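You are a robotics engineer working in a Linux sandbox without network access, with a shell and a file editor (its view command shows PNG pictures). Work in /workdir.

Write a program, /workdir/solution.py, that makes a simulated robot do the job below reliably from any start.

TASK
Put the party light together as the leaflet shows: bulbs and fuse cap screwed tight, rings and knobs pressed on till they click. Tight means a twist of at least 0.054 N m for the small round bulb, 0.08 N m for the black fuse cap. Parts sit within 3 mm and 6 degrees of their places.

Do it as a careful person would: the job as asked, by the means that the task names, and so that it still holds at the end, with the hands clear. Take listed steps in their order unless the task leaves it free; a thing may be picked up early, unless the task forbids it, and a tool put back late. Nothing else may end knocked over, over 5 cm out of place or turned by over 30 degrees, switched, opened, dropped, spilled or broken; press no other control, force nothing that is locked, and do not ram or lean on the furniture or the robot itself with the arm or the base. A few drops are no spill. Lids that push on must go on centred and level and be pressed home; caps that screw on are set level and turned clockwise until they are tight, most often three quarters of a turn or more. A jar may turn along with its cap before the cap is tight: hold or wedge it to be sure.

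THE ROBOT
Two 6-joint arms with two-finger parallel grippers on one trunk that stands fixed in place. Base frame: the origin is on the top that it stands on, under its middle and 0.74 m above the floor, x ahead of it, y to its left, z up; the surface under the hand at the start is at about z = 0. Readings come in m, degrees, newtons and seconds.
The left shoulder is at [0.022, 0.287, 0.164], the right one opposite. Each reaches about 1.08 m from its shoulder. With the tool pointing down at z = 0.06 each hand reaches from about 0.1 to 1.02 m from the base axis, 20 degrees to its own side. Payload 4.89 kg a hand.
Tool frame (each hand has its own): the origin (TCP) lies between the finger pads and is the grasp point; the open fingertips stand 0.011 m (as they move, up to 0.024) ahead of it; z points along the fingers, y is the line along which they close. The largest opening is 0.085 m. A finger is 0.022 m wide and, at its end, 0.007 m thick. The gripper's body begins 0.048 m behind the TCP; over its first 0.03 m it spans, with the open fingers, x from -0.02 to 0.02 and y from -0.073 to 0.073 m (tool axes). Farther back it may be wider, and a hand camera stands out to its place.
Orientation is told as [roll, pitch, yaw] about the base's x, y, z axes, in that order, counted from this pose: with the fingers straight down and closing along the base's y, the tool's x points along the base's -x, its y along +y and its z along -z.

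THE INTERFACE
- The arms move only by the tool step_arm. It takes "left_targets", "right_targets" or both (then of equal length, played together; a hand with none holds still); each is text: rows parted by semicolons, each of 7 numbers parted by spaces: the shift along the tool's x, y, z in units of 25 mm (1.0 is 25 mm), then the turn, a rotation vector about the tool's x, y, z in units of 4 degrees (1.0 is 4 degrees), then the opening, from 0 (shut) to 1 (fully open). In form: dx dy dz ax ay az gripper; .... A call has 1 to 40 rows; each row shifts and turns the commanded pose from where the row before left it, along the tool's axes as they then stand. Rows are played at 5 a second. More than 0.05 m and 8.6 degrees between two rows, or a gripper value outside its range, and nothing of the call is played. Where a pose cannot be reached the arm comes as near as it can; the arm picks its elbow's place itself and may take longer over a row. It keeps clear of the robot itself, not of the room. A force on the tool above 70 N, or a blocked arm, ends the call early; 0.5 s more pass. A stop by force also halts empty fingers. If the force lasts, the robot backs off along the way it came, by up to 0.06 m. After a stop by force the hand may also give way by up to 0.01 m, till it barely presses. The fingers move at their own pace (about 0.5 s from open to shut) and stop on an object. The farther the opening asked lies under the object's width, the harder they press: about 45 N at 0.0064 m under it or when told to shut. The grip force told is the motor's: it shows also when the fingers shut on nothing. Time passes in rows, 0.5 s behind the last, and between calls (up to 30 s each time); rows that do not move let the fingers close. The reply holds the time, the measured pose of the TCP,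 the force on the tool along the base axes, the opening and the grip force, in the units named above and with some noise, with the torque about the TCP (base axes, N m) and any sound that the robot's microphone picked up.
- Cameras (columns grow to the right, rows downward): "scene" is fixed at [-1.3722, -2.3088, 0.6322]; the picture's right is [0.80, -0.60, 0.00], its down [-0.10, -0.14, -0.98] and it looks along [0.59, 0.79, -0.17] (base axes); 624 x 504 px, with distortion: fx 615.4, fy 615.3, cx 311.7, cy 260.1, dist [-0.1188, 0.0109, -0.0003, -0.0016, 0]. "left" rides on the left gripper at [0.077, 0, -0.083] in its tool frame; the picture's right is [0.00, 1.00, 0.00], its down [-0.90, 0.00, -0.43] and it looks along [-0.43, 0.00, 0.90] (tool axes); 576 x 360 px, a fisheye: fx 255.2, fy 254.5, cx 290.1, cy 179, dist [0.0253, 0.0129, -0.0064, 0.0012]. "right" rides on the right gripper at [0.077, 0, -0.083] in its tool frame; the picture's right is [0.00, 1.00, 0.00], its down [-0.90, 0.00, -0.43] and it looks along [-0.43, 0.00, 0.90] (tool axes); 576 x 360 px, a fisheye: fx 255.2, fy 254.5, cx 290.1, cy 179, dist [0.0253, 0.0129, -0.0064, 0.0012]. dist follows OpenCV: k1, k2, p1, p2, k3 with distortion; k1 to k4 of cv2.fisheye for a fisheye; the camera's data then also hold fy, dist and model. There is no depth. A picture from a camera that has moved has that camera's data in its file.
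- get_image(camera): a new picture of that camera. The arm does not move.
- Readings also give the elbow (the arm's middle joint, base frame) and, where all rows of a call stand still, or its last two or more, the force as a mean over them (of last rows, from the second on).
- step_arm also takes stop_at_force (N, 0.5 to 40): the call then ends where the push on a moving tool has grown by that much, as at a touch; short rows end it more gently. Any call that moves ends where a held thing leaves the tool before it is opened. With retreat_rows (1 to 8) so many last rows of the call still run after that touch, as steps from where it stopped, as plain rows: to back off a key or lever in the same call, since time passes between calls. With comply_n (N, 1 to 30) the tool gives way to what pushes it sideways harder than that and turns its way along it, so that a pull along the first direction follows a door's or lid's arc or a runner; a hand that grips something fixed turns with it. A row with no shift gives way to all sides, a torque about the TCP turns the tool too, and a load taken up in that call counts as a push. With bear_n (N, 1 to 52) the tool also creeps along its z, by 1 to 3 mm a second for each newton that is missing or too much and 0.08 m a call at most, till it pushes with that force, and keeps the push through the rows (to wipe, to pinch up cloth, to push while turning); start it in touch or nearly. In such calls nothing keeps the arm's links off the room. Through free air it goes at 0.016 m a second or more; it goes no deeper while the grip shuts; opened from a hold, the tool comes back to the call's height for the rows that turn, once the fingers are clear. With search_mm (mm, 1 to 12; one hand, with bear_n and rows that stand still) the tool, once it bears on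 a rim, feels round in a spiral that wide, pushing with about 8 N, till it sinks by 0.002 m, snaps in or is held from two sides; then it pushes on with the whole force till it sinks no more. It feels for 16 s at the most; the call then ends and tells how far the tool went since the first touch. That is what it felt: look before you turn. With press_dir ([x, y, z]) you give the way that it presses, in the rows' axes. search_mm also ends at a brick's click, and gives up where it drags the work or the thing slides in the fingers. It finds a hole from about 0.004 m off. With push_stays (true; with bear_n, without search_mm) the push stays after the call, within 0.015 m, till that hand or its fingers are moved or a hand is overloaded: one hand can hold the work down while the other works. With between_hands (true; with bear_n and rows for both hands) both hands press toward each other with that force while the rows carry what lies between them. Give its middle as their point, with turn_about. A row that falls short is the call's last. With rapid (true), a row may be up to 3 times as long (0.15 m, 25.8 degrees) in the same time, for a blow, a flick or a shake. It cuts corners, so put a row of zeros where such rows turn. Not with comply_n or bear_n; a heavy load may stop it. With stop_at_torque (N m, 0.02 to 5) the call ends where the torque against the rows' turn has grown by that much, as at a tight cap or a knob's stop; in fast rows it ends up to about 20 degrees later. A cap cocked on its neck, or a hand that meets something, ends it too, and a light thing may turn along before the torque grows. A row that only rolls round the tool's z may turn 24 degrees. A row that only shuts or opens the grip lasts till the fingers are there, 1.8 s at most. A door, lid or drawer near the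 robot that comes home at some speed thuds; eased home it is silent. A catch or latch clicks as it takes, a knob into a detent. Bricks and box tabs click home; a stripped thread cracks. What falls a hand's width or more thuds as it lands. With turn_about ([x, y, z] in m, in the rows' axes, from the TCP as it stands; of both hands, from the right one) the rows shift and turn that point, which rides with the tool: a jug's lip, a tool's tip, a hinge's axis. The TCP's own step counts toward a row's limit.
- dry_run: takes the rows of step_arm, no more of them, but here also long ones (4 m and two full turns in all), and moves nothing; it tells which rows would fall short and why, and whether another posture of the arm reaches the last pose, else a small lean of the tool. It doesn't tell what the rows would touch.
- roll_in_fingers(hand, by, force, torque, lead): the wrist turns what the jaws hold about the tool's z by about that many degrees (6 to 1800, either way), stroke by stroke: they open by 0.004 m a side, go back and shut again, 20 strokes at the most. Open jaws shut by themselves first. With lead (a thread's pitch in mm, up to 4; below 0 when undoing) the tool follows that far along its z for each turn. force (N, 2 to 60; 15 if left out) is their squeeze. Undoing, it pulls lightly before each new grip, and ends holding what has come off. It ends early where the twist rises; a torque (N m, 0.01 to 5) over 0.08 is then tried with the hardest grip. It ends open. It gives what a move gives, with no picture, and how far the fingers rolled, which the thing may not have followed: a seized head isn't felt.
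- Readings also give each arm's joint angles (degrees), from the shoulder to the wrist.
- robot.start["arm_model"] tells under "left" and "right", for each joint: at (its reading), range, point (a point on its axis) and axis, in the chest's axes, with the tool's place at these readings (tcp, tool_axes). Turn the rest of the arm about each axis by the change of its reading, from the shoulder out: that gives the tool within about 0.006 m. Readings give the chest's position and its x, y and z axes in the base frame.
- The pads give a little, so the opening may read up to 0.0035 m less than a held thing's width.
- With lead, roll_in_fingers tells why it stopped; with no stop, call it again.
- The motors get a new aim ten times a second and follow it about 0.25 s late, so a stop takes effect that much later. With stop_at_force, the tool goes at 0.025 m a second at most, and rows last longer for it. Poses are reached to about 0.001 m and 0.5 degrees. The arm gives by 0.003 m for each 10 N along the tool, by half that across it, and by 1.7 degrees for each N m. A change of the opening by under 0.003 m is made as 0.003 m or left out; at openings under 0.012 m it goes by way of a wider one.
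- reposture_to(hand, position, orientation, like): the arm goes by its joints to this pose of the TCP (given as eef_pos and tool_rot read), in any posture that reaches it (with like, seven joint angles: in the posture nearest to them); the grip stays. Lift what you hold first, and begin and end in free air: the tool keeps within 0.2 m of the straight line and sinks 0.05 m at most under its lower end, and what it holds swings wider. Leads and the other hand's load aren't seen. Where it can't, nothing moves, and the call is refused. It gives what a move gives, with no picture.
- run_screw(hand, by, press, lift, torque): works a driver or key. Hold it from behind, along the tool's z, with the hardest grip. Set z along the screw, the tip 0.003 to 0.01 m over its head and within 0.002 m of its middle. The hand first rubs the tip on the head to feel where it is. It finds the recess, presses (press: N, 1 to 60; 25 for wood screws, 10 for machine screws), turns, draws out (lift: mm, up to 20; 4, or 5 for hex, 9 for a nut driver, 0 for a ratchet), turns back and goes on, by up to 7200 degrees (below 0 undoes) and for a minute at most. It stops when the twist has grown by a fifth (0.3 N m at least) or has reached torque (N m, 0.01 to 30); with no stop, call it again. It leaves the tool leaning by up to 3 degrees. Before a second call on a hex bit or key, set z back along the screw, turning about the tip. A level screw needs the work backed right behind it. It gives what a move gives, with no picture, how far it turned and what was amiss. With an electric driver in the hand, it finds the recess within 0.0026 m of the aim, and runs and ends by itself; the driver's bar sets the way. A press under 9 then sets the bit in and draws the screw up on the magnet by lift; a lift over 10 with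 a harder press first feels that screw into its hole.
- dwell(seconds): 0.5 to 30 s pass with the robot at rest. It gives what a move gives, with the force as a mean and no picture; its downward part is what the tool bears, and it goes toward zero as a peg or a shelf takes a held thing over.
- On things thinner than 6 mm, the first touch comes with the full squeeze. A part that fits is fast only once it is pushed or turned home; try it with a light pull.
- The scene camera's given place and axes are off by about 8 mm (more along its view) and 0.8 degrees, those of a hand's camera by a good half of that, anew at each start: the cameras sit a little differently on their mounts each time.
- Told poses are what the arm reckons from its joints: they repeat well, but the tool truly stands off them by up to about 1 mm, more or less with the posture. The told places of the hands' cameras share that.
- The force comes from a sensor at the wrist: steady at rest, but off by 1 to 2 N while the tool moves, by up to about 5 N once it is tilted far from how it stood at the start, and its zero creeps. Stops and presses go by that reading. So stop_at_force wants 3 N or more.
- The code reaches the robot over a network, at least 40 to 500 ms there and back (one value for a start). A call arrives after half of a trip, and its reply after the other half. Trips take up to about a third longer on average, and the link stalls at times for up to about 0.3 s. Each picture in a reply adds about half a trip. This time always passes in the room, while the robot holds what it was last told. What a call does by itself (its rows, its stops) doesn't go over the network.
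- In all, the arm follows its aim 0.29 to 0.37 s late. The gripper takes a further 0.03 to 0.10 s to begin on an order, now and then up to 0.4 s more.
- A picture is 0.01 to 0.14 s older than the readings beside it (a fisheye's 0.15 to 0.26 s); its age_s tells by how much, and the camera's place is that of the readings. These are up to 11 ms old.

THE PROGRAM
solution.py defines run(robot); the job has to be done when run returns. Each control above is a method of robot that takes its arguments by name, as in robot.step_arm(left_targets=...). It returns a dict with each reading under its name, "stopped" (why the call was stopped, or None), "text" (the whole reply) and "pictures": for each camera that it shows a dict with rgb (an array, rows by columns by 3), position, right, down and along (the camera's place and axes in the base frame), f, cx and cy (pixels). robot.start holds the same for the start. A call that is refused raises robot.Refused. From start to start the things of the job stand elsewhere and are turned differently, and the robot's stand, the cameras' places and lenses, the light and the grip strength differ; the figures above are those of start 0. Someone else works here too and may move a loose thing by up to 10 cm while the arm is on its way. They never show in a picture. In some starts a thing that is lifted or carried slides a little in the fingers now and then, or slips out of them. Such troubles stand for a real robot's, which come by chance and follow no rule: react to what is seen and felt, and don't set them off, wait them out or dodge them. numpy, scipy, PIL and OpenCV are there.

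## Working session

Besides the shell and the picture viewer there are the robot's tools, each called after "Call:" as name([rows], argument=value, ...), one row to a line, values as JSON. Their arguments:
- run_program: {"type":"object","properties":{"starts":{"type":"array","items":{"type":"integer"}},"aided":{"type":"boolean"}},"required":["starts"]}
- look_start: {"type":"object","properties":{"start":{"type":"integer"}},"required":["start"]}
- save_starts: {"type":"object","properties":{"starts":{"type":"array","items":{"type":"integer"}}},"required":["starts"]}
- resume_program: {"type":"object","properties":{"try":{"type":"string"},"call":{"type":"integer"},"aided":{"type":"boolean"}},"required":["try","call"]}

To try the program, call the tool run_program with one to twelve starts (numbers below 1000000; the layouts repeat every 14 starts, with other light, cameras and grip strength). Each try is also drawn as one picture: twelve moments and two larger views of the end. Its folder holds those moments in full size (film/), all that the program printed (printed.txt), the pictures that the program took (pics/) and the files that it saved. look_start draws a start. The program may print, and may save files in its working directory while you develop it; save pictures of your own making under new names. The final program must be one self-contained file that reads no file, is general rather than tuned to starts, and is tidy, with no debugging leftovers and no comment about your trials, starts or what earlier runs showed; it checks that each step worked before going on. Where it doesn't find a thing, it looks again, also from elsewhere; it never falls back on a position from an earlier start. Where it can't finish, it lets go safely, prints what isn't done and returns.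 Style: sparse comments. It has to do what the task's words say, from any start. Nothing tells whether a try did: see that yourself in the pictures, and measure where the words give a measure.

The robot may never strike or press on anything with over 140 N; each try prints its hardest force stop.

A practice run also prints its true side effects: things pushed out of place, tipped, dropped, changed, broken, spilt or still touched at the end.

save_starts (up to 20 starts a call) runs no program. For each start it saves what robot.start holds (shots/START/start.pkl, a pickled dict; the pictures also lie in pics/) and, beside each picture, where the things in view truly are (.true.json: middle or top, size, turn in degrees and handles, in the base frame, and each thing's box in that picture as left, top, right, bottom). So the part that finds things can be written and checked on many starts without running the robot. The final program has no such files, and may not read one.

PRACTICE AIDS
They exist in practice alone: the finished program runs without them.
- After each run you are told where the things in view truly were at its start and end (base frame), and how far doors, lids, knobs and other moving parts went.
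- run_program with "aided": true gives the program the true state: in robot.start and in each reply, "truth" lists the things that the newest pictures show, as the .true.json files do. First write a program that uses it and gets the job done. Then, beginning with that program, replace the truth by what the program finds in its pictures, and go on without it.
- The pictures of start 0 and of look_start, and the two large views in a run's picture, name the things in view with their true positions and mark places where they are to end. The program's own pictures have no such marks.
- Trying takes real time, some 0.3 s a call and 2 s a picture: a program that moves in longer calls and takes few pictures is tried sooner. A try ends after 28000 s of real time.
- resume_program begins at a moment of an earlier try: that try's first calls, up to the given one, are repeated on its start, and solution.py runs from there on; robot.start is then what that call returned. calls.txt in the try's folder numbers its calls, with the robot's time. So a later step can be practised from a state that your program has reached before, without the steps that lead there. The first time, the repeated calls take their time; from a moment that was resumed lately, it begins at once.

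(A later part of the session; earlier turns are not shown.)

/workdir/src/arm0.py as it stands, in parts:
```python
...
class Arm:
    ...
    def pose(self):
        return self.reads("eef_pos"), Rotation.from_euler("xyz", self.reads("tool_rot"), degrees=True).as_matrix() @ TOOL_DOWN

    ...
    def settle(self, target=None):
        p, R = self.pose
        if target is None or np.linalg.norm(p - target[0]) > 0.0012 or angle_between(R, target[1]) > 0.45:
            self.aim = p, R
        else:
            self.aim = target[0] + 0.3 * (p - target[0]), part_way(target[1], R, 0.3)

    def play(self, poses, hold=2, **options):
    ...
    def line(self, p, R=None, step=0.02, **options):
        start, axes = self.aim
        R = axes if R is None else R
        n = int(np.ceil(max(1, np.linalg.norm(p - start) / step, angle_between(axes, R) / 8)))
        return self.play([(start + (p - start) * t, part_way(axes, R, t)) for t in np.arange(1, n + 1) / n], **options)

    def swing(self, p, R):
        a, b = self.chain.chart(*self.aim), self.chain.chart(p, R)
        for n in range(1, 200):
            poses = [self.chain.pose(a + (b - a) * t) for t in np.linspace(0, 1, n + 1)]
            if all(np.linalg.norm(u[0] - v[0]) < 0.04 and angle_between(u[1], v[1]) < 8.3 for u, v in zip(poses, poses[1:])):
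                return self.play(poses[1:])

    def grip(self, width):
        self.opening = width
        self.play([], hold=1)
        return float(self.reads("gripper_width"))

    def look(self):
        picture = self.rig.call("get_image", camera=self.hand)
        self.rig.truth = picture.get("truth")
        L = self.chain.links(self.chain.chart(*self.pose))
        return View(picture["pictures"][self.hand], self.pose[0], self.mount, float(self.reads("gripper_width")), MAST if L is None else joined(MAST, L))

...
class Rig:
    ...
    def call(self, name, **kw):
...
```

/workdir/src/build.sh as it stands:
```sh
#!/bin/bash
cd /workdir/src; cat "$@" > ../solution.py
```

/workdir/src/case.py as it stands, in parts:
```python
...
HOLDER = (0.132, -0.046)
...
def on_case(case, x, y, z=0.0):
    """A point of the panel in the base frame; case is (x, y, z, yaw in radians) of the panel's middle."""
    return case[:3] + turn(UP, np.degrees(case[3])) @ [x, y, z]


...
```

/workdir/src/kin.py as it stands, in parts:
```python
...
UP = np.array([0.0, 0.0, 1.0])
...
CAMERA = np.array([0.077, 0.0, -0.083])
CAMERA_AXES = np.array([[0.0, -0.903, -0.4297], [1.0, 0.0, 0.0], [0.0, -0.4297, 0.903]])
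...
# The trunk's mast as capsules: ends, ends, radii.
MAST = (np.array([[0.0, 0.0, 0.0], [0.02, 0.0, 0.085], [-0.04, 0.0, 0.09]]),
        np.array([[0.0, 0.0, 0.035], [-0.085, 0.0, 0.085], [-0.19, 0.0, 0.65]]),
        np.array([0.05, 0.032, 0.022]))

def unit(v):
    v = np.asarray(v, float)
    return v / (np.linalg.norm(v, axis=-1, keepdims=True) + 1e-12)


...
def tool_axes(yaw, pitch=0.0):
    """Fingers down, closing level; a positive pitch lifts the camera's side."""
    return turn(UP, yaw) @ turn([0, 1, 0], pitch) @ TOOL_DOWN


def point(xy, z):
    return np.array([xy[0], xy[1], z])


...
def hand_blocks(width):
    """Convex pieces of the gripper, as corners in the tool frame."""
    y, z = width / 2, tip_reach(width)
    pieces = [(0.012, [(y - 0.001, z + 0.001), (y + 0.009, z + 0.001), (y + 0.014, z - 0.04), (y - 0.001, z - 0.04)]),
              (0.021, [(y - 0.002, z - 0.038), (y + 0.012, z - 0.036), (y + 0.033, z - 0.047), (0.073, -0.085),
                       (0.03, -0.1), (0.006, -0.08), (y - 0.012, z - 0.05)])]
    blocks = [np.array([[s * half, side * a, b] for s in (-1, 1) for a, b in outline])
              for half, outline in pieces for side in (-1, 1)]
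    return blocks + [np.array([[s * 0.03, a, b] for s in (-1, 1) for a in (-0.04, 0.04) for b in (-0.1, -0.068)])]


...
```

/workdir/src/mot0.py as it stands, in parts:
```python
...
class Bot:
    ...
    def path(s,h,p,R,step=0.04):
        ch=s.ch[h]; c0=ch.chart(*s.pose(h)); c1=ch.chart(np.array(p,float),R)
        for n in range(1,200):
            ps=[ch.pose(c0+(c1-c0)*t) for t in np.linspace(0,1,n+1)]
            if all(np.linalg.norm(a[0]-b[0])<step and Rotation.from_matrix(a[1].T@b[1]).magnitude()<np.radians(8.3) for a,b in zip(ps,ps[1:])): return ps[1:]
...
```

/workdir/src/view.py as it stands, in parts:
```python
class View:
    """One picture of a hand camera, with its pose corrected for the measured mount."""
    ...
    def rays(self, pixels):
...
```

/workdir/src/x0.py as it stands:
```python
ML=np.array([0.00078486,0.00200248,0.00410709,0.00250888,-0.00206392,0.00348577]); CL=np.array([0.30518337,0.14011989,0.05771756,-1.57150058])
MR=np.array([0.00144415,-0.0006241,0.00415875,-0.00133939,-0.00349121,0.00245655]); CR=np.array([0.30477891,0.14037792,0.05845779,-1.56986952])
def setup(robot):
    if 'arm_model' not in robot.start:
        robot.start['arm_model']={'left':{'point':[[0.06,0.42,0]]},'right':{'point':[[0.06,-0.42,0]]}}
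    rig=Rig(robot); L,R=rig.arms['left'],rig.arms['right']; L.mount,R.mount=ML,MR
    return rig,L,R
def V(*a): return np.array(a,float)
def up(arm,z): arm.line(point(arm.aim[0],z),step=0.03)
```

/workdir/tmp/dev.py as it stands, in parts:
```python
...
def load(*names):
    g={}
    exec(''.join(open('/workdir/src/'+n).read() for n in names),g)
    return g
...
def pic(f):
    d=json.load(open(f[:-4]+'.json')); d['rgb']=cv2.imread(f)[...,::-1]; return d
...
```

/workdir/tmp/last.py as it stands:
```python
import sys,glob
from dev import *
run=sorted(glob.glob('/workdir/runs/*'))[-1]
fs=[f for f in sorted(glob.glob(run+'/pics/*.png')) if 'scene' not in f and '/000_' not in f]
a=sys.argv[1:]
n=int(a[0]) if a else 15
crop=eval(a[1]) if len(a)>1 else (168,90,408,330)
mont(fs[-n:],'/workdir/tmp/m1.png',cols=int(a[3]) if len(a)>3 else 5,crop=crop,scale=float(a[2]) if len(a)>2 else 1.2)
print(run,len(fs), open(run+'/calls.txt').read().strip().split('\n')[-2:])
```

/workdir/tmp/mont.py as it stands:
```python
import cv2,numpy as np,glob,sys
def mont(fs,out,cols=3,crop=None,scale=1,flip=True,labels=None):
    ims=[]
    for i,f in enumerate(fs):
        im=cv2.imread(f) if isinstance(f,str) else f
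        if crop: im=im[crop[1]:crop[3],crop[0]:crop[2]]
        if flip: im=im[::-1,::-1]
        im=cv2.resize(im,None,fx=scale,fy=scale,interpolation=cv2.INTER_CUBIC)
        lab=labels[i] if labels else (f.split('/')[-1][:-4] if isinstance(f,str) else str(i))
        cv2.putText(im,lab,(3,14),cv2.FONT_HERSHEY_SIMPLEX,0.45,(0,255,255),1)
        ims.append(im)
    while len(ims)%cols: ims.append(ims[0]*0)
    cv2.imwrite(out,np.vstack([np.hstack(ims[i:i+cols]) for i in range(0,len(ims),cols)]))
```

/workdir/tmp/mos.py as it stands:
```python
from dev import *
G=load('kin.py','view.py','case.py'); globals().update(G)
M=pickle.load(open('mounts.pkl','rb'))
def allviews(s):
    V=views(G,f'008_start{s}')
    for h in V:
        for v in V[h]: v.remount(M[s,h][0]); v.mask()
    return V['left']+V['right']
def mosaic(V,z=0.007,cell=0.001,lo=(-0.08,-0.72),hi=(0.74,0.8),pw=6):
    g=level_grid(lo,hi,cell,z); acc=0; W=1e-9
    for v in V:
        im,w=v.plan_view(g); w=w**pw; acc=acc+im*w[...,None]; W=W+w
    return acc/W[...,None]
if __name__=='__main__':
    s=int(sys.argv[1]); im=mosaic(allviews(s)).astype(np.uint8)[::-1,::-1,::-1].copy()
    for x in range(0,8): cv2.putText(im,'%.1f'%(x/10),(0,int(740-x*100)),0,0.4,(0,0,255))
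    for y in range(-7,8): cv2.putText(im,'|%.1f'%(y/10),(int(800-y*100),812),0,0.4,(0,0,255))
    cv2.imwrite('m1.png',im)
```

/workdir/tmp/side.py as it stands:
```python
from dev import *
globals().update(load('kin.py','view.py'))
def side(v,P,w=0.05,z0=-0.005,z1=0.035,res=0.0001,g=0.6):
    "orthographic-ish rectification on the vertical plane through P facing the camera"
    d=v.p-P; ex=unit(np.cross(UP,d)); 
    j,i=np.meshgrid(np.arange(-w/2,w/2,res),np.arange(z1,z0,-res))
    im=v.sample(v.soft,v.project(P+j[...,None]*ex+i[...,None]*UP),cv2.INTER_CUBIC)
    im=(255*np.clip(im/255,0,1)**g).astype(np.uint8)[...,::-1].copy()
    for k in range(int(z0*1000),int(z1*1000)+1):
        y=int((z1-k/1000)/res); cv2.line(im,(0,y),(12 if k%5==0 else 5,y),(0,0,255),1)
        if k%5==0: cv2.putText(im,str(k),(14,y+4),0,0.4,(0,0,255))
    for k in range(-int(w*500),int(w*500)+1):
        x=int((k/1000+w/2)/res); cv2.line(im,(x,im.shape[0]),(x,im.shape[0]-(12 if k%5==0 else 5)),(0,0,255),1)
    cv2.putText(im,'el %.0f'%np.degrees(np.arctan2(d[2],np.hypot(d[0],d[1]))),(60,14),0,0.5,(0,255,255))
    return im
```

Call:
resume_program(try="016_start9", call=135)

```text
start 9: the program ran to its end; ended at 362 s after 39 calls; force stops 0; side effects: none; picture: runs/017_start9/film.png
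truly, at the start (base frame, m): party light case middle [0.305, 0.14, 0.039], turned -90.0 degrees; lamp reflector middle [0.294, 0.515, 0.007], turned -39.0 degrees; red lamp dome middle [0.422, 0.6, 0.026], turned 69.0 degrees; lamp reflector middle [0.428, 0.461, 0.007], turned 104.0 degrees; yellow lamp dome middle [0.333, 0.408, 0.026], turned -70.0 degrees; lamp reflector middle [0.112, 0.232, 0.007], turned -29.0 degrees; green lamp dome middle [0.131, 0.578, 0.026], turned -80.0 degrees; lamp reflector middle [0.17, 0.385, 0.007], turned 73.0 degrees; blue lamp dome middle [0.442, 0.277, 0.026], turned 95.0 degrees; cartridge fuse middle [0.216, -0.309, 0.021], turned -91.0 degrees; small round bulb middle [0.096, 0.153, 0.01], turned 177.0 degrees; chrome dome ring middle [0.585, -0.135, 0.007], turned 73.0 degrees; small round bulb middle [0.335, -0.27, 0.01], turned 148.0 degrees; chrome dome ring middle [0.452, -0.129, 0.007], turned -122.0 degrees; small round bulb middle [0.071, 0.093, 0.01], turned -23.0 degrees; chrome dome ring middle [0.328, -0.125, 0.007], turned -154.0 degrees
truly, at the end (base frame, m): party light case middle [0.305, 0.14, 0.039], turned -90.0 degrees; lamp reflector middle [0.333, 0.183, 0.071], turned -44.0 degrees; red lamp dome middle [0.422, 0.6, 0.026], turned 69.0 degrees; lamp reflector middle [0.332, 0.272, 0.071], turned 105.0 degrees; yellow lamp dome middle [0.333, 0.184, 0.09], turned 19.0 degrees; lamp reflector middle [0.112, 0.232, 0.007], turned -29.0 degrees; green lamp dome middle [0.131, 0.578, 0.026], turned -80.0 degrees; lamp reflector middle [0.17, 0.385, 0.007], turned 73.0 degrees; blue lamp dome middle [0.442, 0.277, 0.026], turned 95.0 degrees; small round bulb middle [0.096, 0.153, 0.01], turned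 177.0 degrees; chrome dome ring middle [0.585, -0.135, 0.007], turned 73.0 degrees; small round bulb middle [0.332, 0.184, 0.085], turned 149.0 degrees; chrome dome ring middle [0.452, -0.129, 0.007], turned -122.0 degrees; small round bulb middle [0.071, 0.093, 0.01], turned -23.0 degrees; chrome dome ring middle [0.332, 0.184, 0.065], turned -64.0 degrees; small round bulb middle [0.403, -0.24, 0.01], turned 70.0 degrees
9 step r t320.5  [ 564.9 -226.8   28.7] [-0.2, 0.2, 0.0] F [0.2, -0.1, 0.1] T [0.03, 0.02, 0.02] w 0.0252 47.9 
11 step r t322.9  [ 564.7 -228.   199.5] [-0.2, 0.2, 0.0] F [-0.1, 0.1, -0.3] T [-0.01, -0.01, -0.02] w 0.0252 48.3 
13 step r t327.2  [259.8 201.9 200.6] [-0.2, -0.3, 59.6] F [0.1, 0.2, -0.4] T [0.0, 0.01, 0.01] w 0.0252 48.4 
14 step r t329.3  [258.6 200.6 108.8] [-0.2, -0.3, 59.6] F [-0.1, -0.1, -0.1] T [0.01, -0.02, 0.01] w 0.0252 48.5 
16 step r t331.3 {'stop_at_force': 5} [258.5 200.4  97.6] [-0.2, -0.2, 59.6] F [0.1, -0.5, -0.2] T [0.01, -0.01, 0.02] w 0.0252 48.6 stopped in row 7 (right hand): the force on the tool changed by as much as was asked; the commanded pose now lies on the row's line, as far along as the tool got
18 step r t333.4 {'bear_n': 10} [258.7 200.4  89.9] [-0.2, -0.4, 59.6] F [-1.6, -4.4, 16.0] T [-0.08, 0.05, 0.01] w 0.0252 48.2 
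20 step r t335.4  [258.8 200.4  90. ] [-0.2, -0.3, 59.6] F [0.0, 0.2, -0.4] T [-0.01, 0.0, 0.02] w 0.0352 0.1 
21 step r t337.0  [259.  200.4 113.6] [-0.2, -0.3, 59.6] F [0.0, -0.2, -0.8] T [0.04, -0.01, -0.01] w 0.0352 0.1 
23 step r t338.2  [259.  200.5 113.6] [-0.2, -0.3, 59.6] F [0.0, -0.2, -1.0] T [0.04, -0.01, 0.0] w 0.0 36.8 
24 step r t340.1 {'stop_at_force': 5} [258.6 200.4 103.6] [-0.2, -0.3, 59.6] F [0.2, 0.2, 0.9] T [-0.01, 0.02, 0.02] w 0.0 38.6 stopped in row 6 (right hand): the force on the tool changed by as much as was asked; the commanded pose now lies on the row's line, as far along as the tool got
26 step r t342.1 {'bear_n': 10} [258.6 200.4 103.4] [-0.2, -0.3, 59.6] F [-0.8, -2.2, 9.5] T [-0.1, 0.11, 0.01] w 0.0 39.2 
27 step r t344.0 {'bear_n': 20} [258.7 200.5 103.3] [-0.2, -0.3, 59.6] F [-2.1, -4.4, 18.4] T [-0.21, 0.13, 0.01] w 0.0 39.1 
28 step r t346.0 {'bear_n': 30} [258.6 200.4 102.1] [-0.3, -0.2, 59.6] F [-3.6, -8.0, 28.2] T [-0.27, 0.15, 0.03] w 0.0 39.2 heard: snap
29 step r t347.9 {'bear_n': 40} [258.6 200.5 102. ] [-0.3, -0.3, 59.6] F [-4.9, -10.2, 40.8] T [-0.33, 0.2, 0.03] w 0.0 39.1 
31 step r t350.0  [258.6 200.1 182.2] [-0.2, -0.3, 59.6] F [0.2, 0.1, -0.2] T [0.0, 0.02, 0.0] w 0.0 36.2 
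36 step r t358.0  [436.3  -2.2  31.9] [0.0, 0.0, 90.1] F [-0.2, -0.1, 0.1] T [0.02, -0.04, 0.01] w 0.0248 20.5 
38 step r t359.3  [436.3  -2.2  31.9] [0.0, -0.1, 90.1] F [-0.3, -0.4, -0.1] T [0.05, -0.05, 0.01] w 0.04 0.1 
39 step r t361.6  [436.1  -2.3 200. ] [0.0, 0.0, 90.1] F [0.0, -0.3, -0.4] T [0.04, -0.01, -0.01] w 0.04 0.0
```

```bash
cd /workdir/tmp; python3 last.py 12 "(188,140,388,320)" 1.8 4; head -7 $(ls -d ../runs/* | tail -1)/printed.txt | cut -c1-250
```

```text
/workdir/runs/017_start9 11 ['173 359.3 s step_arm', '174 361.6 s step_arm']
9 step r t320.5  [ 564.9 -226.8   28.7] [-0.2, 0.2, 0.0] F [0.2, -0.1, 0.1] T [0.03, 0.02, 0.02] w 0.0252 47.9 
11 step r t322.9  [ 564.7 -228.   199.5] [-0.2, 0.2, 0.0] F [-0.1, 0.1, -0.3] T [-0.01, -0.01, -0.02] w 0.0252 48.3 
13 step r t327.2  [259.8 201.9 200.6] [-0.2, -0.3, 59.6] F [0.1, 0.2, -0.4] T [0.0, 0.01, 0.01] w 0.0252 48.4 
14 step r t329.3  [258.6 200.6 108.8] [-0.2, -0.3, 59.6] F [-0.1, -0.1, -0.1] T [0.01, -0.02, 0.01] w 0.0252 48.5 
16 step r t331.3 {'stop_at_force': 5} [258.5 200.4  97.6] [-0.2, -0.2, 59.6] F [0.1, -0.5, -0.2] T [0.01, -0.01, 0.02] w 0.0252 48.6 stopped in row 7 (right hand): the force on the tool changed by as much as was asked; the commanded pose now lies on 
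18 step r t333.4 {'bear_n': 10} [258.7 200.4  89.9] [-0.2, -0.4, 59.6] F [-1.6, -4.4, 16.0] T [-0.08, 0.05, 0.01] w 0.0252 48.2 
20 step r t335.4  [258.8 200.4  90. ] [-0.2, -0.3, 59.6] F [0.0, 0.2, -0.4] T [-0.01, 0.0, 0.02] w 0.0352 0.1 
```

View /workdir/tmp/m1.png

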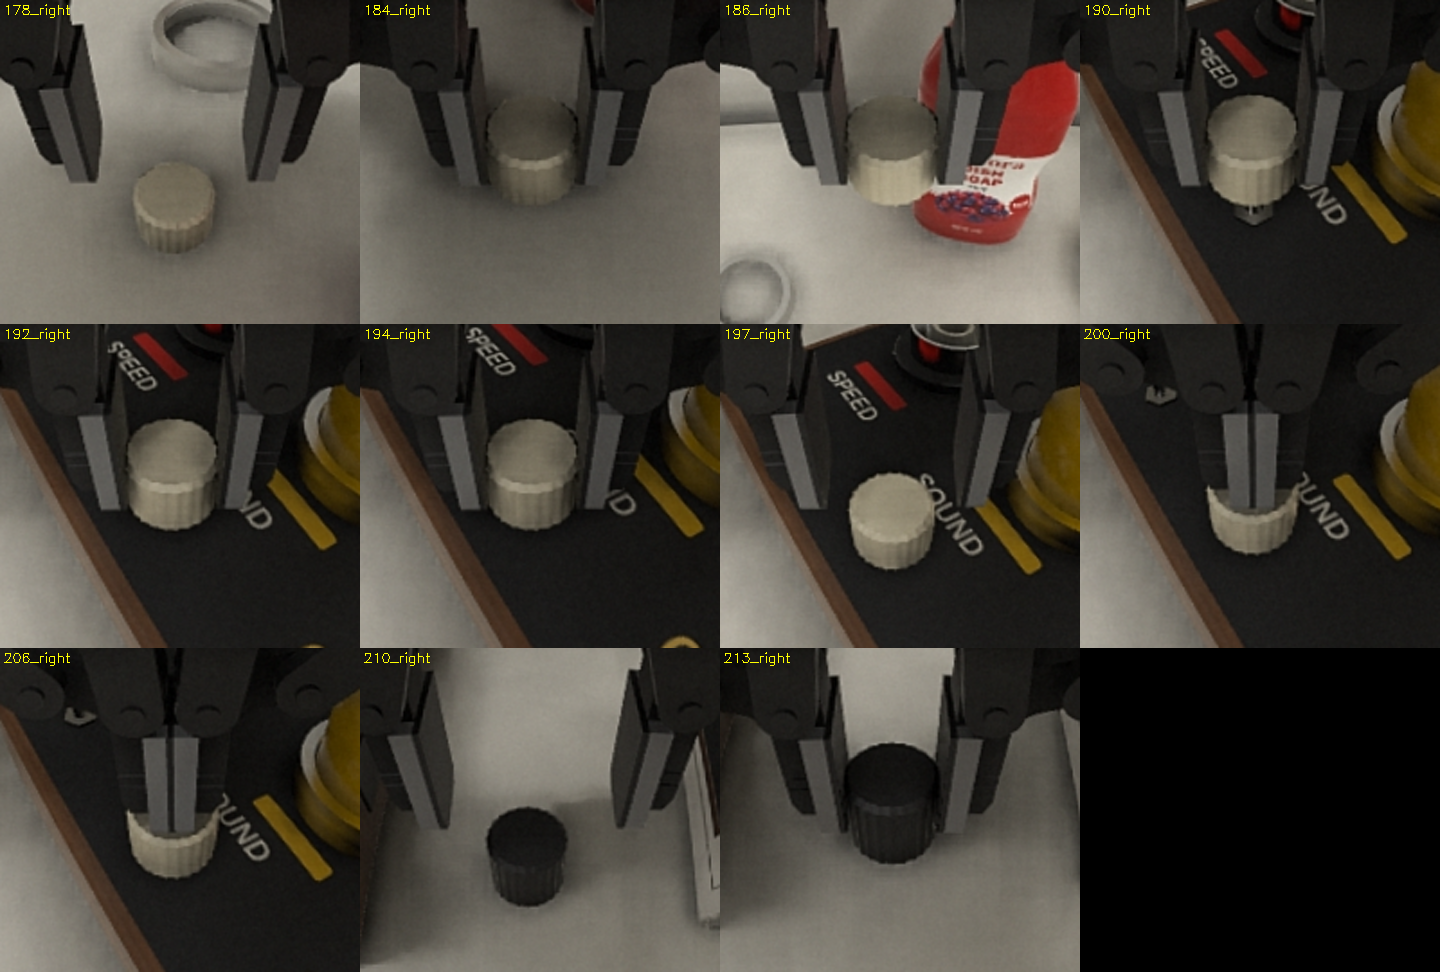

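```bash
cd /workdir && cat > src/x3.py <<'EOF'
def run(robot):
    rig,L,R=setup(robot)
    R.opening=0.025; L.opening=0.062
    F=V(0.216,-0.309,0.031); A=tool_axes(35,22); hold=V(-0.002,0,0.020)
    R.swing(point(F-A@hold,0.2),A); R.line(F-A@hold+UP*0.03); R.look(); rig.verbose=True
    R.line(F-A@hold,step=0.005,stop_at_force=6); R.look(); R.grip(0.002); R.look(); R.line(R.aim[0]+UP*0.03,step=0.005); up(R,0.2); R.look()
    S=on_case(CR,*HOLDER); A=tool_axes(60,22)
    R.swing(point(S-A@hold,0.2),A); R.line(S+UP*0.053-A@hold); R.look(); R.line(S+UP*0.028-A@hold,step=0.003,stop_at_force=4); R.look()
    print('contact z',(R.pose[0]+R.pose[1]@hold-S)*1000)
    R.grip(0.02); R.line(R.aim[0]+UP*0.03); R.look(); up(R,0.2)
    R.opening=0.045
    src=(0.436,-0.002); A=tool_axes(0); rig.verbose=False
    R.swing(point(src,0.2),A); R.line(point(src,0.032)); R.grip(0.019); up(R,0.2); R.look(); rig.verbose=True
    A=tool_axes(60)
    R.swing(point(S,0.2),A); R.line(S+UP*0.075); R.look(); R.line(S+UP*0.04,step=0.003,stop_at_force=4); R.look()
    R.play([],hold=5,bear_n=6); R.look()
    for i in range(2):
        r=rig.call('roll_in_fingers',hand='right',by=1440,force=20,torque=0.15,lead=2.0); R.settle(); R.look()
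        if r['stopped']: break
EOF
src/build.sh kin.py view.py case.py arm0.py x0.py x3.py
```

```text
(no output)
```

Call:
resume_program(try="017_start9", call=174)

```text
start 9: the program ran to its end; ended at 493 s after 35 calls; force stops 0; side effects: none; picture: runs/018_start9/film.png
truly, at the start (base frame, m): party light case middle [0.305, 0.14, 0.039], turned -90.0 degrees; lamp reflector middle [0.294, 0.515, 0.007], turned -39.0 degrees; red lamp dome middle [0.422, 0.6, 0.026], turned 69.0 degrees; lamp reflector middle [0.428, 0.461, 0.007], turned 104.0 degrees; yellow lamp dome middle [0.333, 0.408, 0.026], turned -70.0 degrees; lamp reflector middle [0.112, 0.232, 0.007], turned -29.0 degrees; green lamp dome middle [0.131, 0.578, 0.026], turned -80.0 degrees; lamp reflector middle [0.17, 0.385, 0.007], turned 73.0 degrees; blue lamp dome middle [0.442, 0.277, 0.026], turned 95.0 degrees; cartridge fuse middle [0.216, -0.309, 0.021], turned -91.0 degrees; small round bulb middle [0.096, 0.153, 0.01], turned 177.0 degrees; chrome dome ring middle [0.585, -0.135, 0.007], turned 73.0 degrees; small round bulb middle [0.335, -0.27, 0.01], turned 148.0 degrees; chrome dome ring middle [0.452, -0.129, 0.007], turned -122.0 degrees; small round bulb middle [0.071, 0.093, 0.01], turned -23.0 degrees; chrome dome ring middle [0.328, -0.125, 0.007], turned -154.0 degrees
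truly, at the end (base frame, m): party light case middle [0.305, 0.14, 0.039], turned -90.0 degrees; red lamp dome middle [0.422, 0.6, 0.026], turned 69.0 degrees; lamp reflector middle [0.332, 0.272, 0.071], turned 105.0 degrees; yellow lamp dome middle [0.332, 0.184, 0.09], turned 19.0 degrees; lamp reflector middle [0.112, 0.232, 0.007], turned -29.0 degrees; green lamp dome middle [0.131, 0.578, 0.026], turned -80.0 degrees; lamp reflector middle [0.17, 0.385, 0.007], turned 73.0 degrees; blue lamp dome middle [0.442, 0.277, 0.026], turned 95.0 degrees; small round bulb middle [0.096, 0.153, 0.01], turned 177.0 degrees; chrome dome ring middle [0.585, -0.135, 0.007], turned 73.0 degrees; chrome dome ring middle [0.452, -0.129, 0.007], turned -122.0 degrees; small round bulb middle [0.071, 0.093, 0.01], turned -23.0 degrees; chrome dome ring middle [0.332, 0.184, 0.065], turned -64.0 degrees; small round bulb middle [0.403, -0.24, 0.01], turned 70.0 degrees; chrome dome ring middle [0.496, -0.321, 0.007], turned -112.0 degrees; cream control knob middle [0.153, 0.038, 0.009], turned 114.0 degrees
4 step r t369.9 {'stop_at_force': 6} [ 220.9 -305.7   50.6] [0.0, 22.1, 35.2] F [0.9, -0.3, 0.0] T [0.03, 0.12, -0.03] w 0.0248 0.0 
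6 step r t371.1  [ 220.9 -305.7   50.5] [0.0, 22.1, 35.2] F [0.6, -0.3, -0.3] T [0.02, 0.09, -0.04] w 0.0064 17.4 
8 step r t373.8  [ 221.  -305.9   80.3] [0.0, 22.1, 35.2] F [0.8, -0.3, -0.6] T [0.02, 0.13, -0.06] w 0.0064 17.5 
9 step r t375.7  [ 221.7 -305.5  199.8] [-0.1, 22.1, 35.2] F [0.7, -0.7, -0.8] T [0.06, 0.12, -0.07] w 0.0064 18.0 
11 step r t379.3  [262.6  13.2 200.6] [0.2, 21.9, 59.7] F [1.1, 0.2, -0.3] T [-0.05, 0.14, -0.06] w 0.0064 17.3 
12 step r t381.2  [262.6  13.5 130.9] [0.2, 21.9, 59.8] F [1.2, 0.1, -0.3] T [-0.04, 0.17, -0.05] w 0.0064 16.9 
14 step r t384.2 {'stop_at_force': 4} [262.5  13.  105.9] [0.2, 21.9, 59.8] F [0.5, 0.0, -0.1] T [-0.05, 0.15, -0.05] w 0.0064 17.8 
contact z [ 0.71945138 -0.14365481 28.13962241]
16 step r t385.5  [262.5  13.  105.9] [0.2, 21.9, 59.8] F [1.2, 0.4, -0.1] T [-0.07, 0.16, -0.04] w 0.02 0.1 
17 step r t387.0  [262.5  13.  136.1] [0.2, 21.9, 59.8] F [1.3, 0.0, -0.3] T [-0.02, 0.18, -0.09] w 0.02 0.0 
19 step r t388.9  [262.3  13.2 199.8] [0.2, 21.9, 59.7] F [1.2, 0.4, -0.5] T [-0.08, 0.17, -0.08] w 0.02 0.0 
25 step r t400.8  [259.1   8.  199.5] [0.1, 0.1, 59.8] F [0.2, 0.3, -0.5] T [-0.03, 0.04, 0.01] w 0.0248 24.0 
26 step r t402.8  [259.1   8.1 133.7] [0.1, 0.1, 59.8] F [0.1, 0.3, -0.8] T [-0.02, 0.01, 0.03] w 0.0248 24.5 
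28 step r t405.6 {'stop_at_force': 4} [259.    8.3 107.8] [0.0, 0.1, 59.8] F [0.2, 0.4, 0.5] T [-0.05, 0.0, 0.02] w 0.0248 23.9 stopped in row 11 (right hand): the force on the tool changed by as much as was asked; the commanded pose now lies on the row's line, as far along as the tool got
30 step r t407.5 {'bear_n': 6} [259.    8.3 107.7] [0.0, 0.1, 59.8] F [-1.1, -0.9, 5.7] T [-0.08, -0.02, 0.0] w 0.0248 23.5 
32 roll r t472.2 {'by': 1440, 'force': 20, 'torque': 0.15, 'lead': 2.0} [258.4   8.2 103.4] [0.1, -0.5, -99.1] F [-0.3, 0.1, -0.2] T [-0.02, -0.06, 0.0] w 0.0376 0.2 fingers rolled: 1060.0 | strokes: 7
34 roll r t493.3 {'by': 1440, 'force': 20, 'torque': 0.15, 'lead': 2.0} [258.3   8.4 103.3] [0.0, 0.1, 59.7] F [-0.4, -0.3, 0.2] T [0.05, -0.08, 0.0] w 0.0376 0.0 fingers rolled: 8.0 | strokes: 2 | stopped: the twist at the wrist rose to the torque asked for
```

```bash
cd /workdir/tmp; python3 last.py 12 "(188,140,388,320)" 1.8 4; head -4 $(ls -d ../runs/* | tail -1)/printed.txt | cut -c1-250
```

```text
/workdir/runs/018_start9 13 ['208 493.3 s roll_in_fingers', '209 493.4 s get_image']
4 step r t369.9 {'stop_at_force': 6} [ 220.9 -305.7   50.6] [0.0, 22.1, 35.2] F [0.9, -0.3, 0.0] T [0.03, 0.12, -0.03] w 0.0248 0.0 
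6 step r t371.1  [ 220.9 -305.7   50.5] [0.0, 22.1, 35.2] F [0.6, -0.3, -0.3] T [0.02, 0.09, -0.04] w 0.0064 17.4 
8 step r t373.8  [ 221.  -305.9   80.3] [0.0, 22.1, 35.2] F [0.8, -0.3, -0.6] T [0.02, 0.13, -0.06] w 0.0064 17.5 
9 step r t375.7  [ 221.7 -305.5  199.8] [-0.1, 22.1, 35.2] F [0.7, -0.7, -0.8] T [0.06, 0.12, -0.07] w 0.0064 18.0 
```

View /workdir/tmp/m1.png

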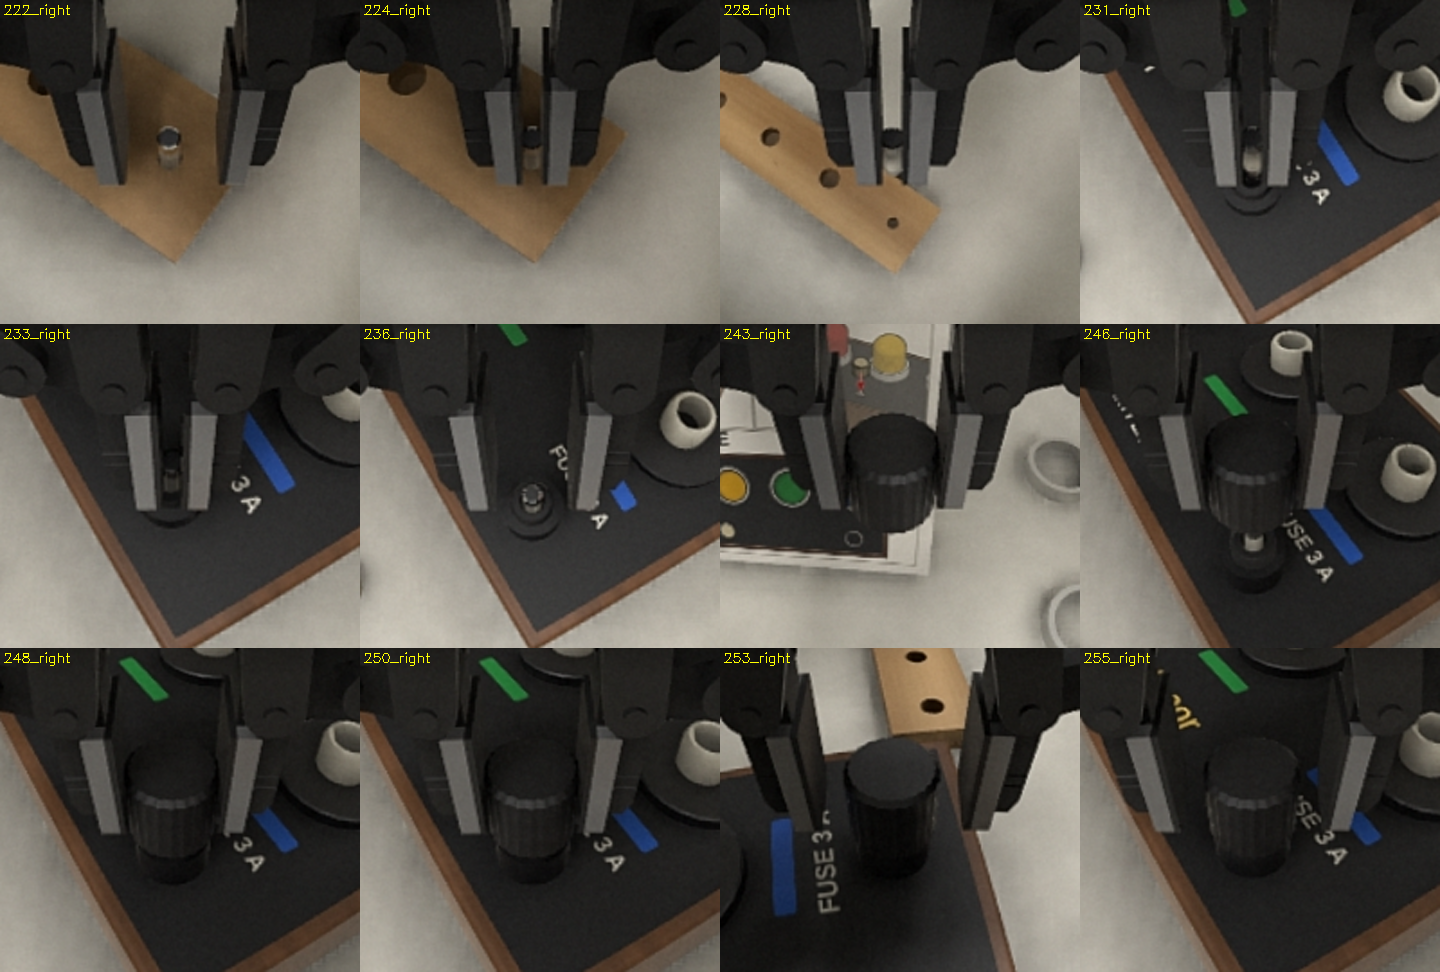

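```bash
cd /workdir/tmp && cat > t.py <<'EOF'
from mos import *
V=allviews(9)
ims=[]
for i in (3,4,5,6,14,15,16,17):
    v=V[i]; im=(255*(v.soft/255)**0.6)[...,::-1].astype(np.uint8).copy()
    c,_=cv2.findContours(v.open,cv2.RETR_LIST,cv2.CHAIN_APPROX_NONE); cv2.drawContours(im,c,-1,(0,255,0),1)
    ims.append(im)
mont(ims,'m1.png',cols=3,flip=False)
EOF
python3 t.py; python3 - <<'EOF'
import cv2,glob
import sys; sys.path.insert(0,'/workdir/tmp')
from mont import mont
mont([f'/workdir/shots/{s}/pics/000_scene.png' for s in (1,2,3,5,7,9)],'/workdir/tmp/m2.png',cols=3,flip=False,scale=0.8)
EOF
```

```text
(no output)
```

View /workdir/tmp/m1.png

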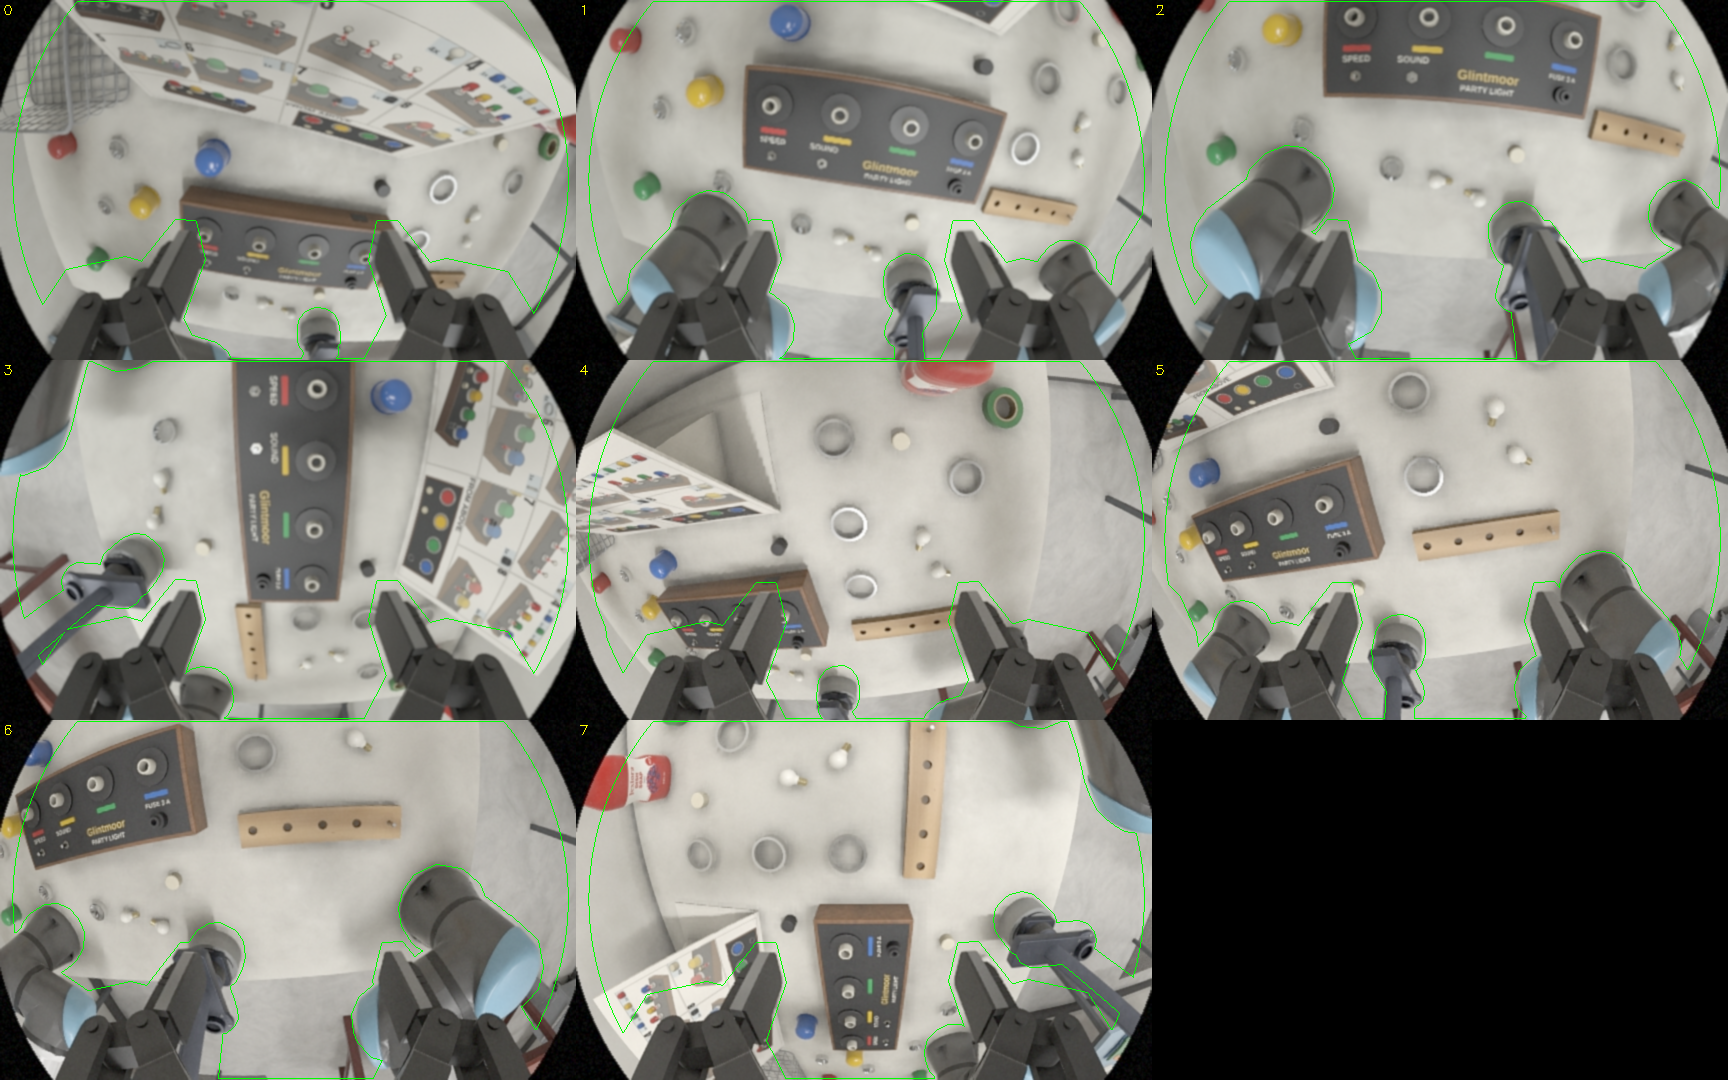

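```bash
cd /workdir/tmp && cat > t.py <<'EOF'
from mos import *
V=allviews(9)
def hit(v,px):
    r=v.rays(np.array(px,float)); return np.round(v.p-r*v.p[1]/r[1],3)
for px in [(112,237),(70,270),(22,305)]: print(hit(V[6],px))
for px in [(478,240),(520,275),(560,315)]: print(hit(V[17],px))
import json
for s in (0,1,9):
    d=json.load(open(f'/workdir/shots/{s}/pics/000_scene.json')); print(d['position'])
d=json.load(open(f'/workdir/shots/0/pics/000_scene.json'))
for px in [(208,90),(209,118),(225,190),(243,270)]:
    m=cv2.undistortPoints(np.array([[px]],float),np.array([[d['f'],0,d['cx']],[0,d['fy'],d['cy']],[0,0,1]]),np.array(d['dist']))[0,0]
    r=m[0]*np.array(d['right'])+m[1]*np.array(d['down'])+np.array(d['along']); p=np.array(d['position']); print(np.round(p-r*p[1]/r[1],3))
EOF
python3 t.py
```

```text
[0.017 0.    0.115]
[-0.009  0.     0.199]
[-0.045  0.     0.281]
[0.006 0.    0.128]
[-0.017  0.     0.215]
[-0.033 -0.     0.296]
[-1.3722, -2.3088, 0.6322]
[0.0075, 0.0726, 1.1422]
[0.0251, -0.0033, 1.141]
[-0.175  0.     0.885]
[-0.173  0.     0.772]
[-0.105  0.     0.473]
[-0.025  0.     0.119]
```

```bash
cd /workdir && python3 - <<'EOF'
s=open('src/kin.py').read()
a=s.index('MAST = ('); b=s.index('def unit')
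s=s[:a]+'''MAST = (np.array([[0.0, 0.0, 0.0], [0.01, 0.0, 0.085], [0.012, 0.0, 0.1]]),
        np.array([[0.0, 0.0, 0.025], [-0.08, 0.0, 0.085], [-0.175, 0.0, 0.78]]),
        np.array([0.045, 0.032, 0.024]))


'''+s[b:]
s=s.replace('''              (0.021, [(y - 0.002, z - 0.038), (y + 0.012, z - 0.036), (y + 0.033, z - 0.047), (0.073, -0.085),
                       (0.03, -0.1), (0.006, -0.08), (y - 0.012, z - 0.05)])]''','''              (0.021, [(y - 0.002, z - 0.038), (y + 0.014, z - 0.036), (0.03, -0.1), (0.006, -0.08), (y - 0.012, z - 0.05)]),
              (0.014, [(y + 0.005, z - 0.036), (y + 0.029, z - 0.048), (y + 0.03, z - 0.06), (0.05, -0.1), (0.03, -0.1)])]''')
s=s.replace("for b in (-0.1, -0.068)","for b in (-0.1, -0.064)")
open('src/kin.py','w').write(s)
EOF
cd tmp; cat > t.py <<'EOF'
from mos import *
V=allviews(9)
ims=[]
vs=[V[6],V[17]]
for f,w in [('010_start9/pics/049_left',0.0368),('015_start9/pics/154_right',0.0592),('011_start9/pics/101_right',0.0244),('018_start9/pics/228_right',0.0064)]:
    p=pic('/workdir/runs/'+f+'.png'); u=np.column_stack([p['right'],p['down'],p['along']])@CAMERA_AXES.T
    vs.append(View(p,np.array(p['position'])-u@CAMERA,M[9,f.split('_')[-1]][0],w,MAST))
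for v in vs:
    im=(255*(v.soft/255)**0.6)[...,::-1].astype(np.uint8).copy()
    c,_=cv2.findContours(v.open,cv2.RETR_LIST,cv2.CHAIN_APPROX_NONE); cv2.drawContours(im,c,-1,(0,255,0),1)
    ims.append(im)
mont(ims,'m1.png',cols=3,flip=False)
EOF
python3 t.py
```

```text
(no output)
```

View /workdir/tmp/m1.png

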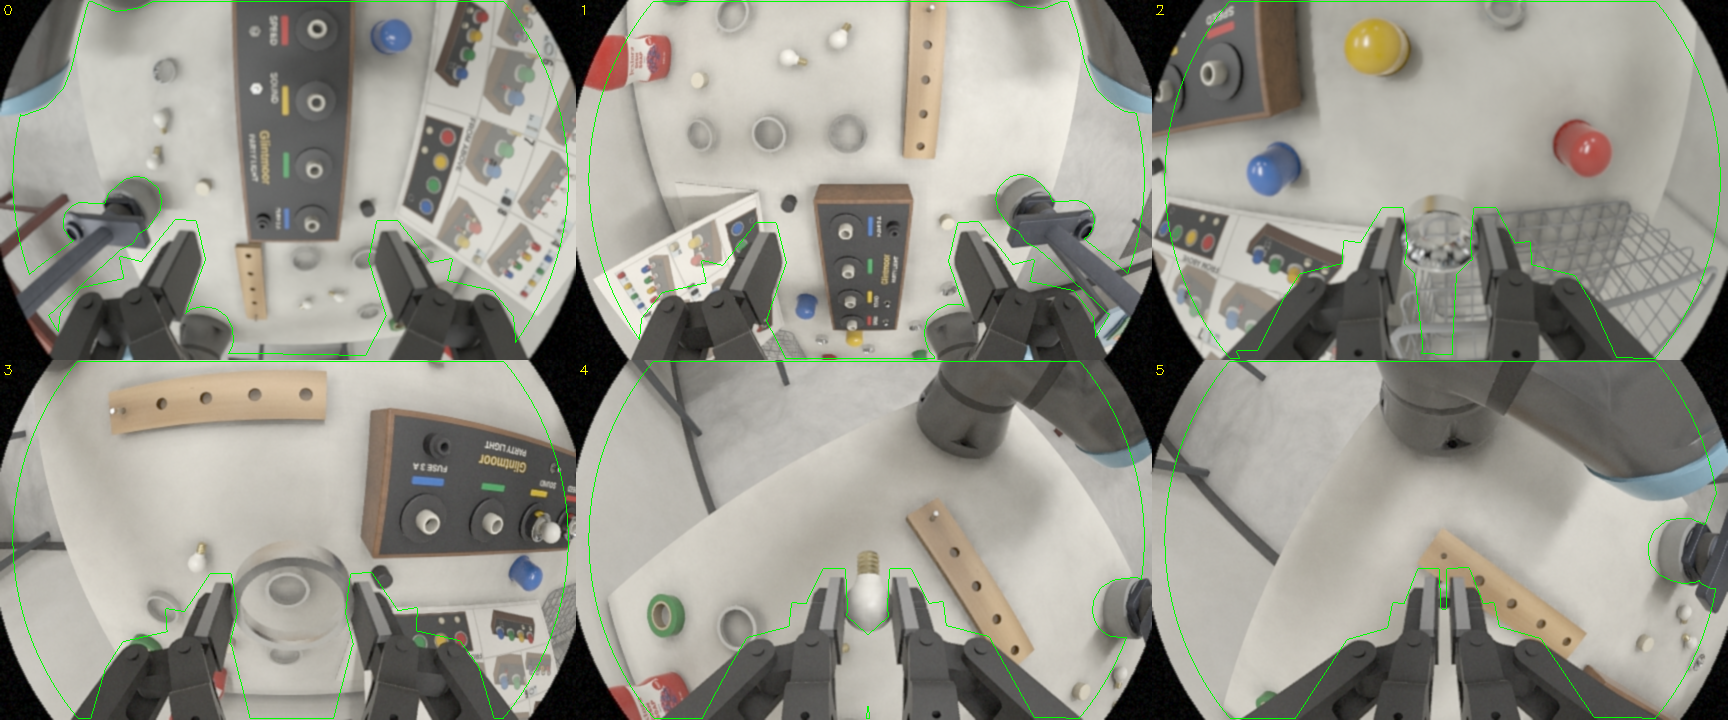

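```bash
cd /workdir && python3 - <<'EOF'
s=open('src/kin.py').read()
s=s.replace("(0.021, [(y - 0.002, z - 0.038), (y + 0.014, z - 0.036), (0.03, -0.1), (0.006, -0.08), (y - 0.012, z - 0.05)]),","(0.02, [(y, z - 0.038), (y + 0.014, z - 0.036), (0.03, -0.1), (0.007, -0.085)]),")
s=s.replace("(y - 0.001, z + 0.001), (y + 0.009, z + 0.001), (y + 0.014, z - 0.04), (y - 0.001, z - 0.04)","(y - 0.0005, z), (y + 0.009, z), (y + 0.014, z - 0.04), (y - 0.0005, z - 0.04)")
open('src/kin.py','w').write(s)
EOF
cd tmp; cat > t.py <<'EOF'
from dev import *
globals().update(load('kin.py','view.py','case.py'))
from side import side
M=pickle.load(open('mounts.pkl','rb'))
ML=np.array([0.00078486,0.00200248,0.00410709,0.00250888,-0.00206392,0.00348577]); MR=np.array([0.00144415,-0.0006241,0.00415875,-0.00133939,-0.00349121,0.00245655])
def vw(f,w=0.085):
    p=pic('/workdir/runs/'+f+'.png'); u=np.column_stack([p['right'],p['down'],p['along']])@CAMERA_AXES.T
    return View(p,np.array(p['position'])-u@CAMERA,ML if 'left' in f else MR,w,MAST)
if __name__=='__main__':
    v=vw('012_start9/pics/113_right'); a=side(v,np.array([0.3325,0.184,0.058]),0.06,0.0,0.06)
    v=vw('012_start9/pics/110_right'); b=side(v,np.array([0.3325,0.184,0.058]),0.06,0.0,0.06)
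    v=vw('004_start9/pics/093_left'); c=side(v,np.array([0.422,0.6,0.0]),0.06,0.0,0.06)
    cv2.imwrite('m1.png',np.hstack([a,b,c]))
EOF
cp t.py vw.py; python3 t.py
```

```text
(no output)
```

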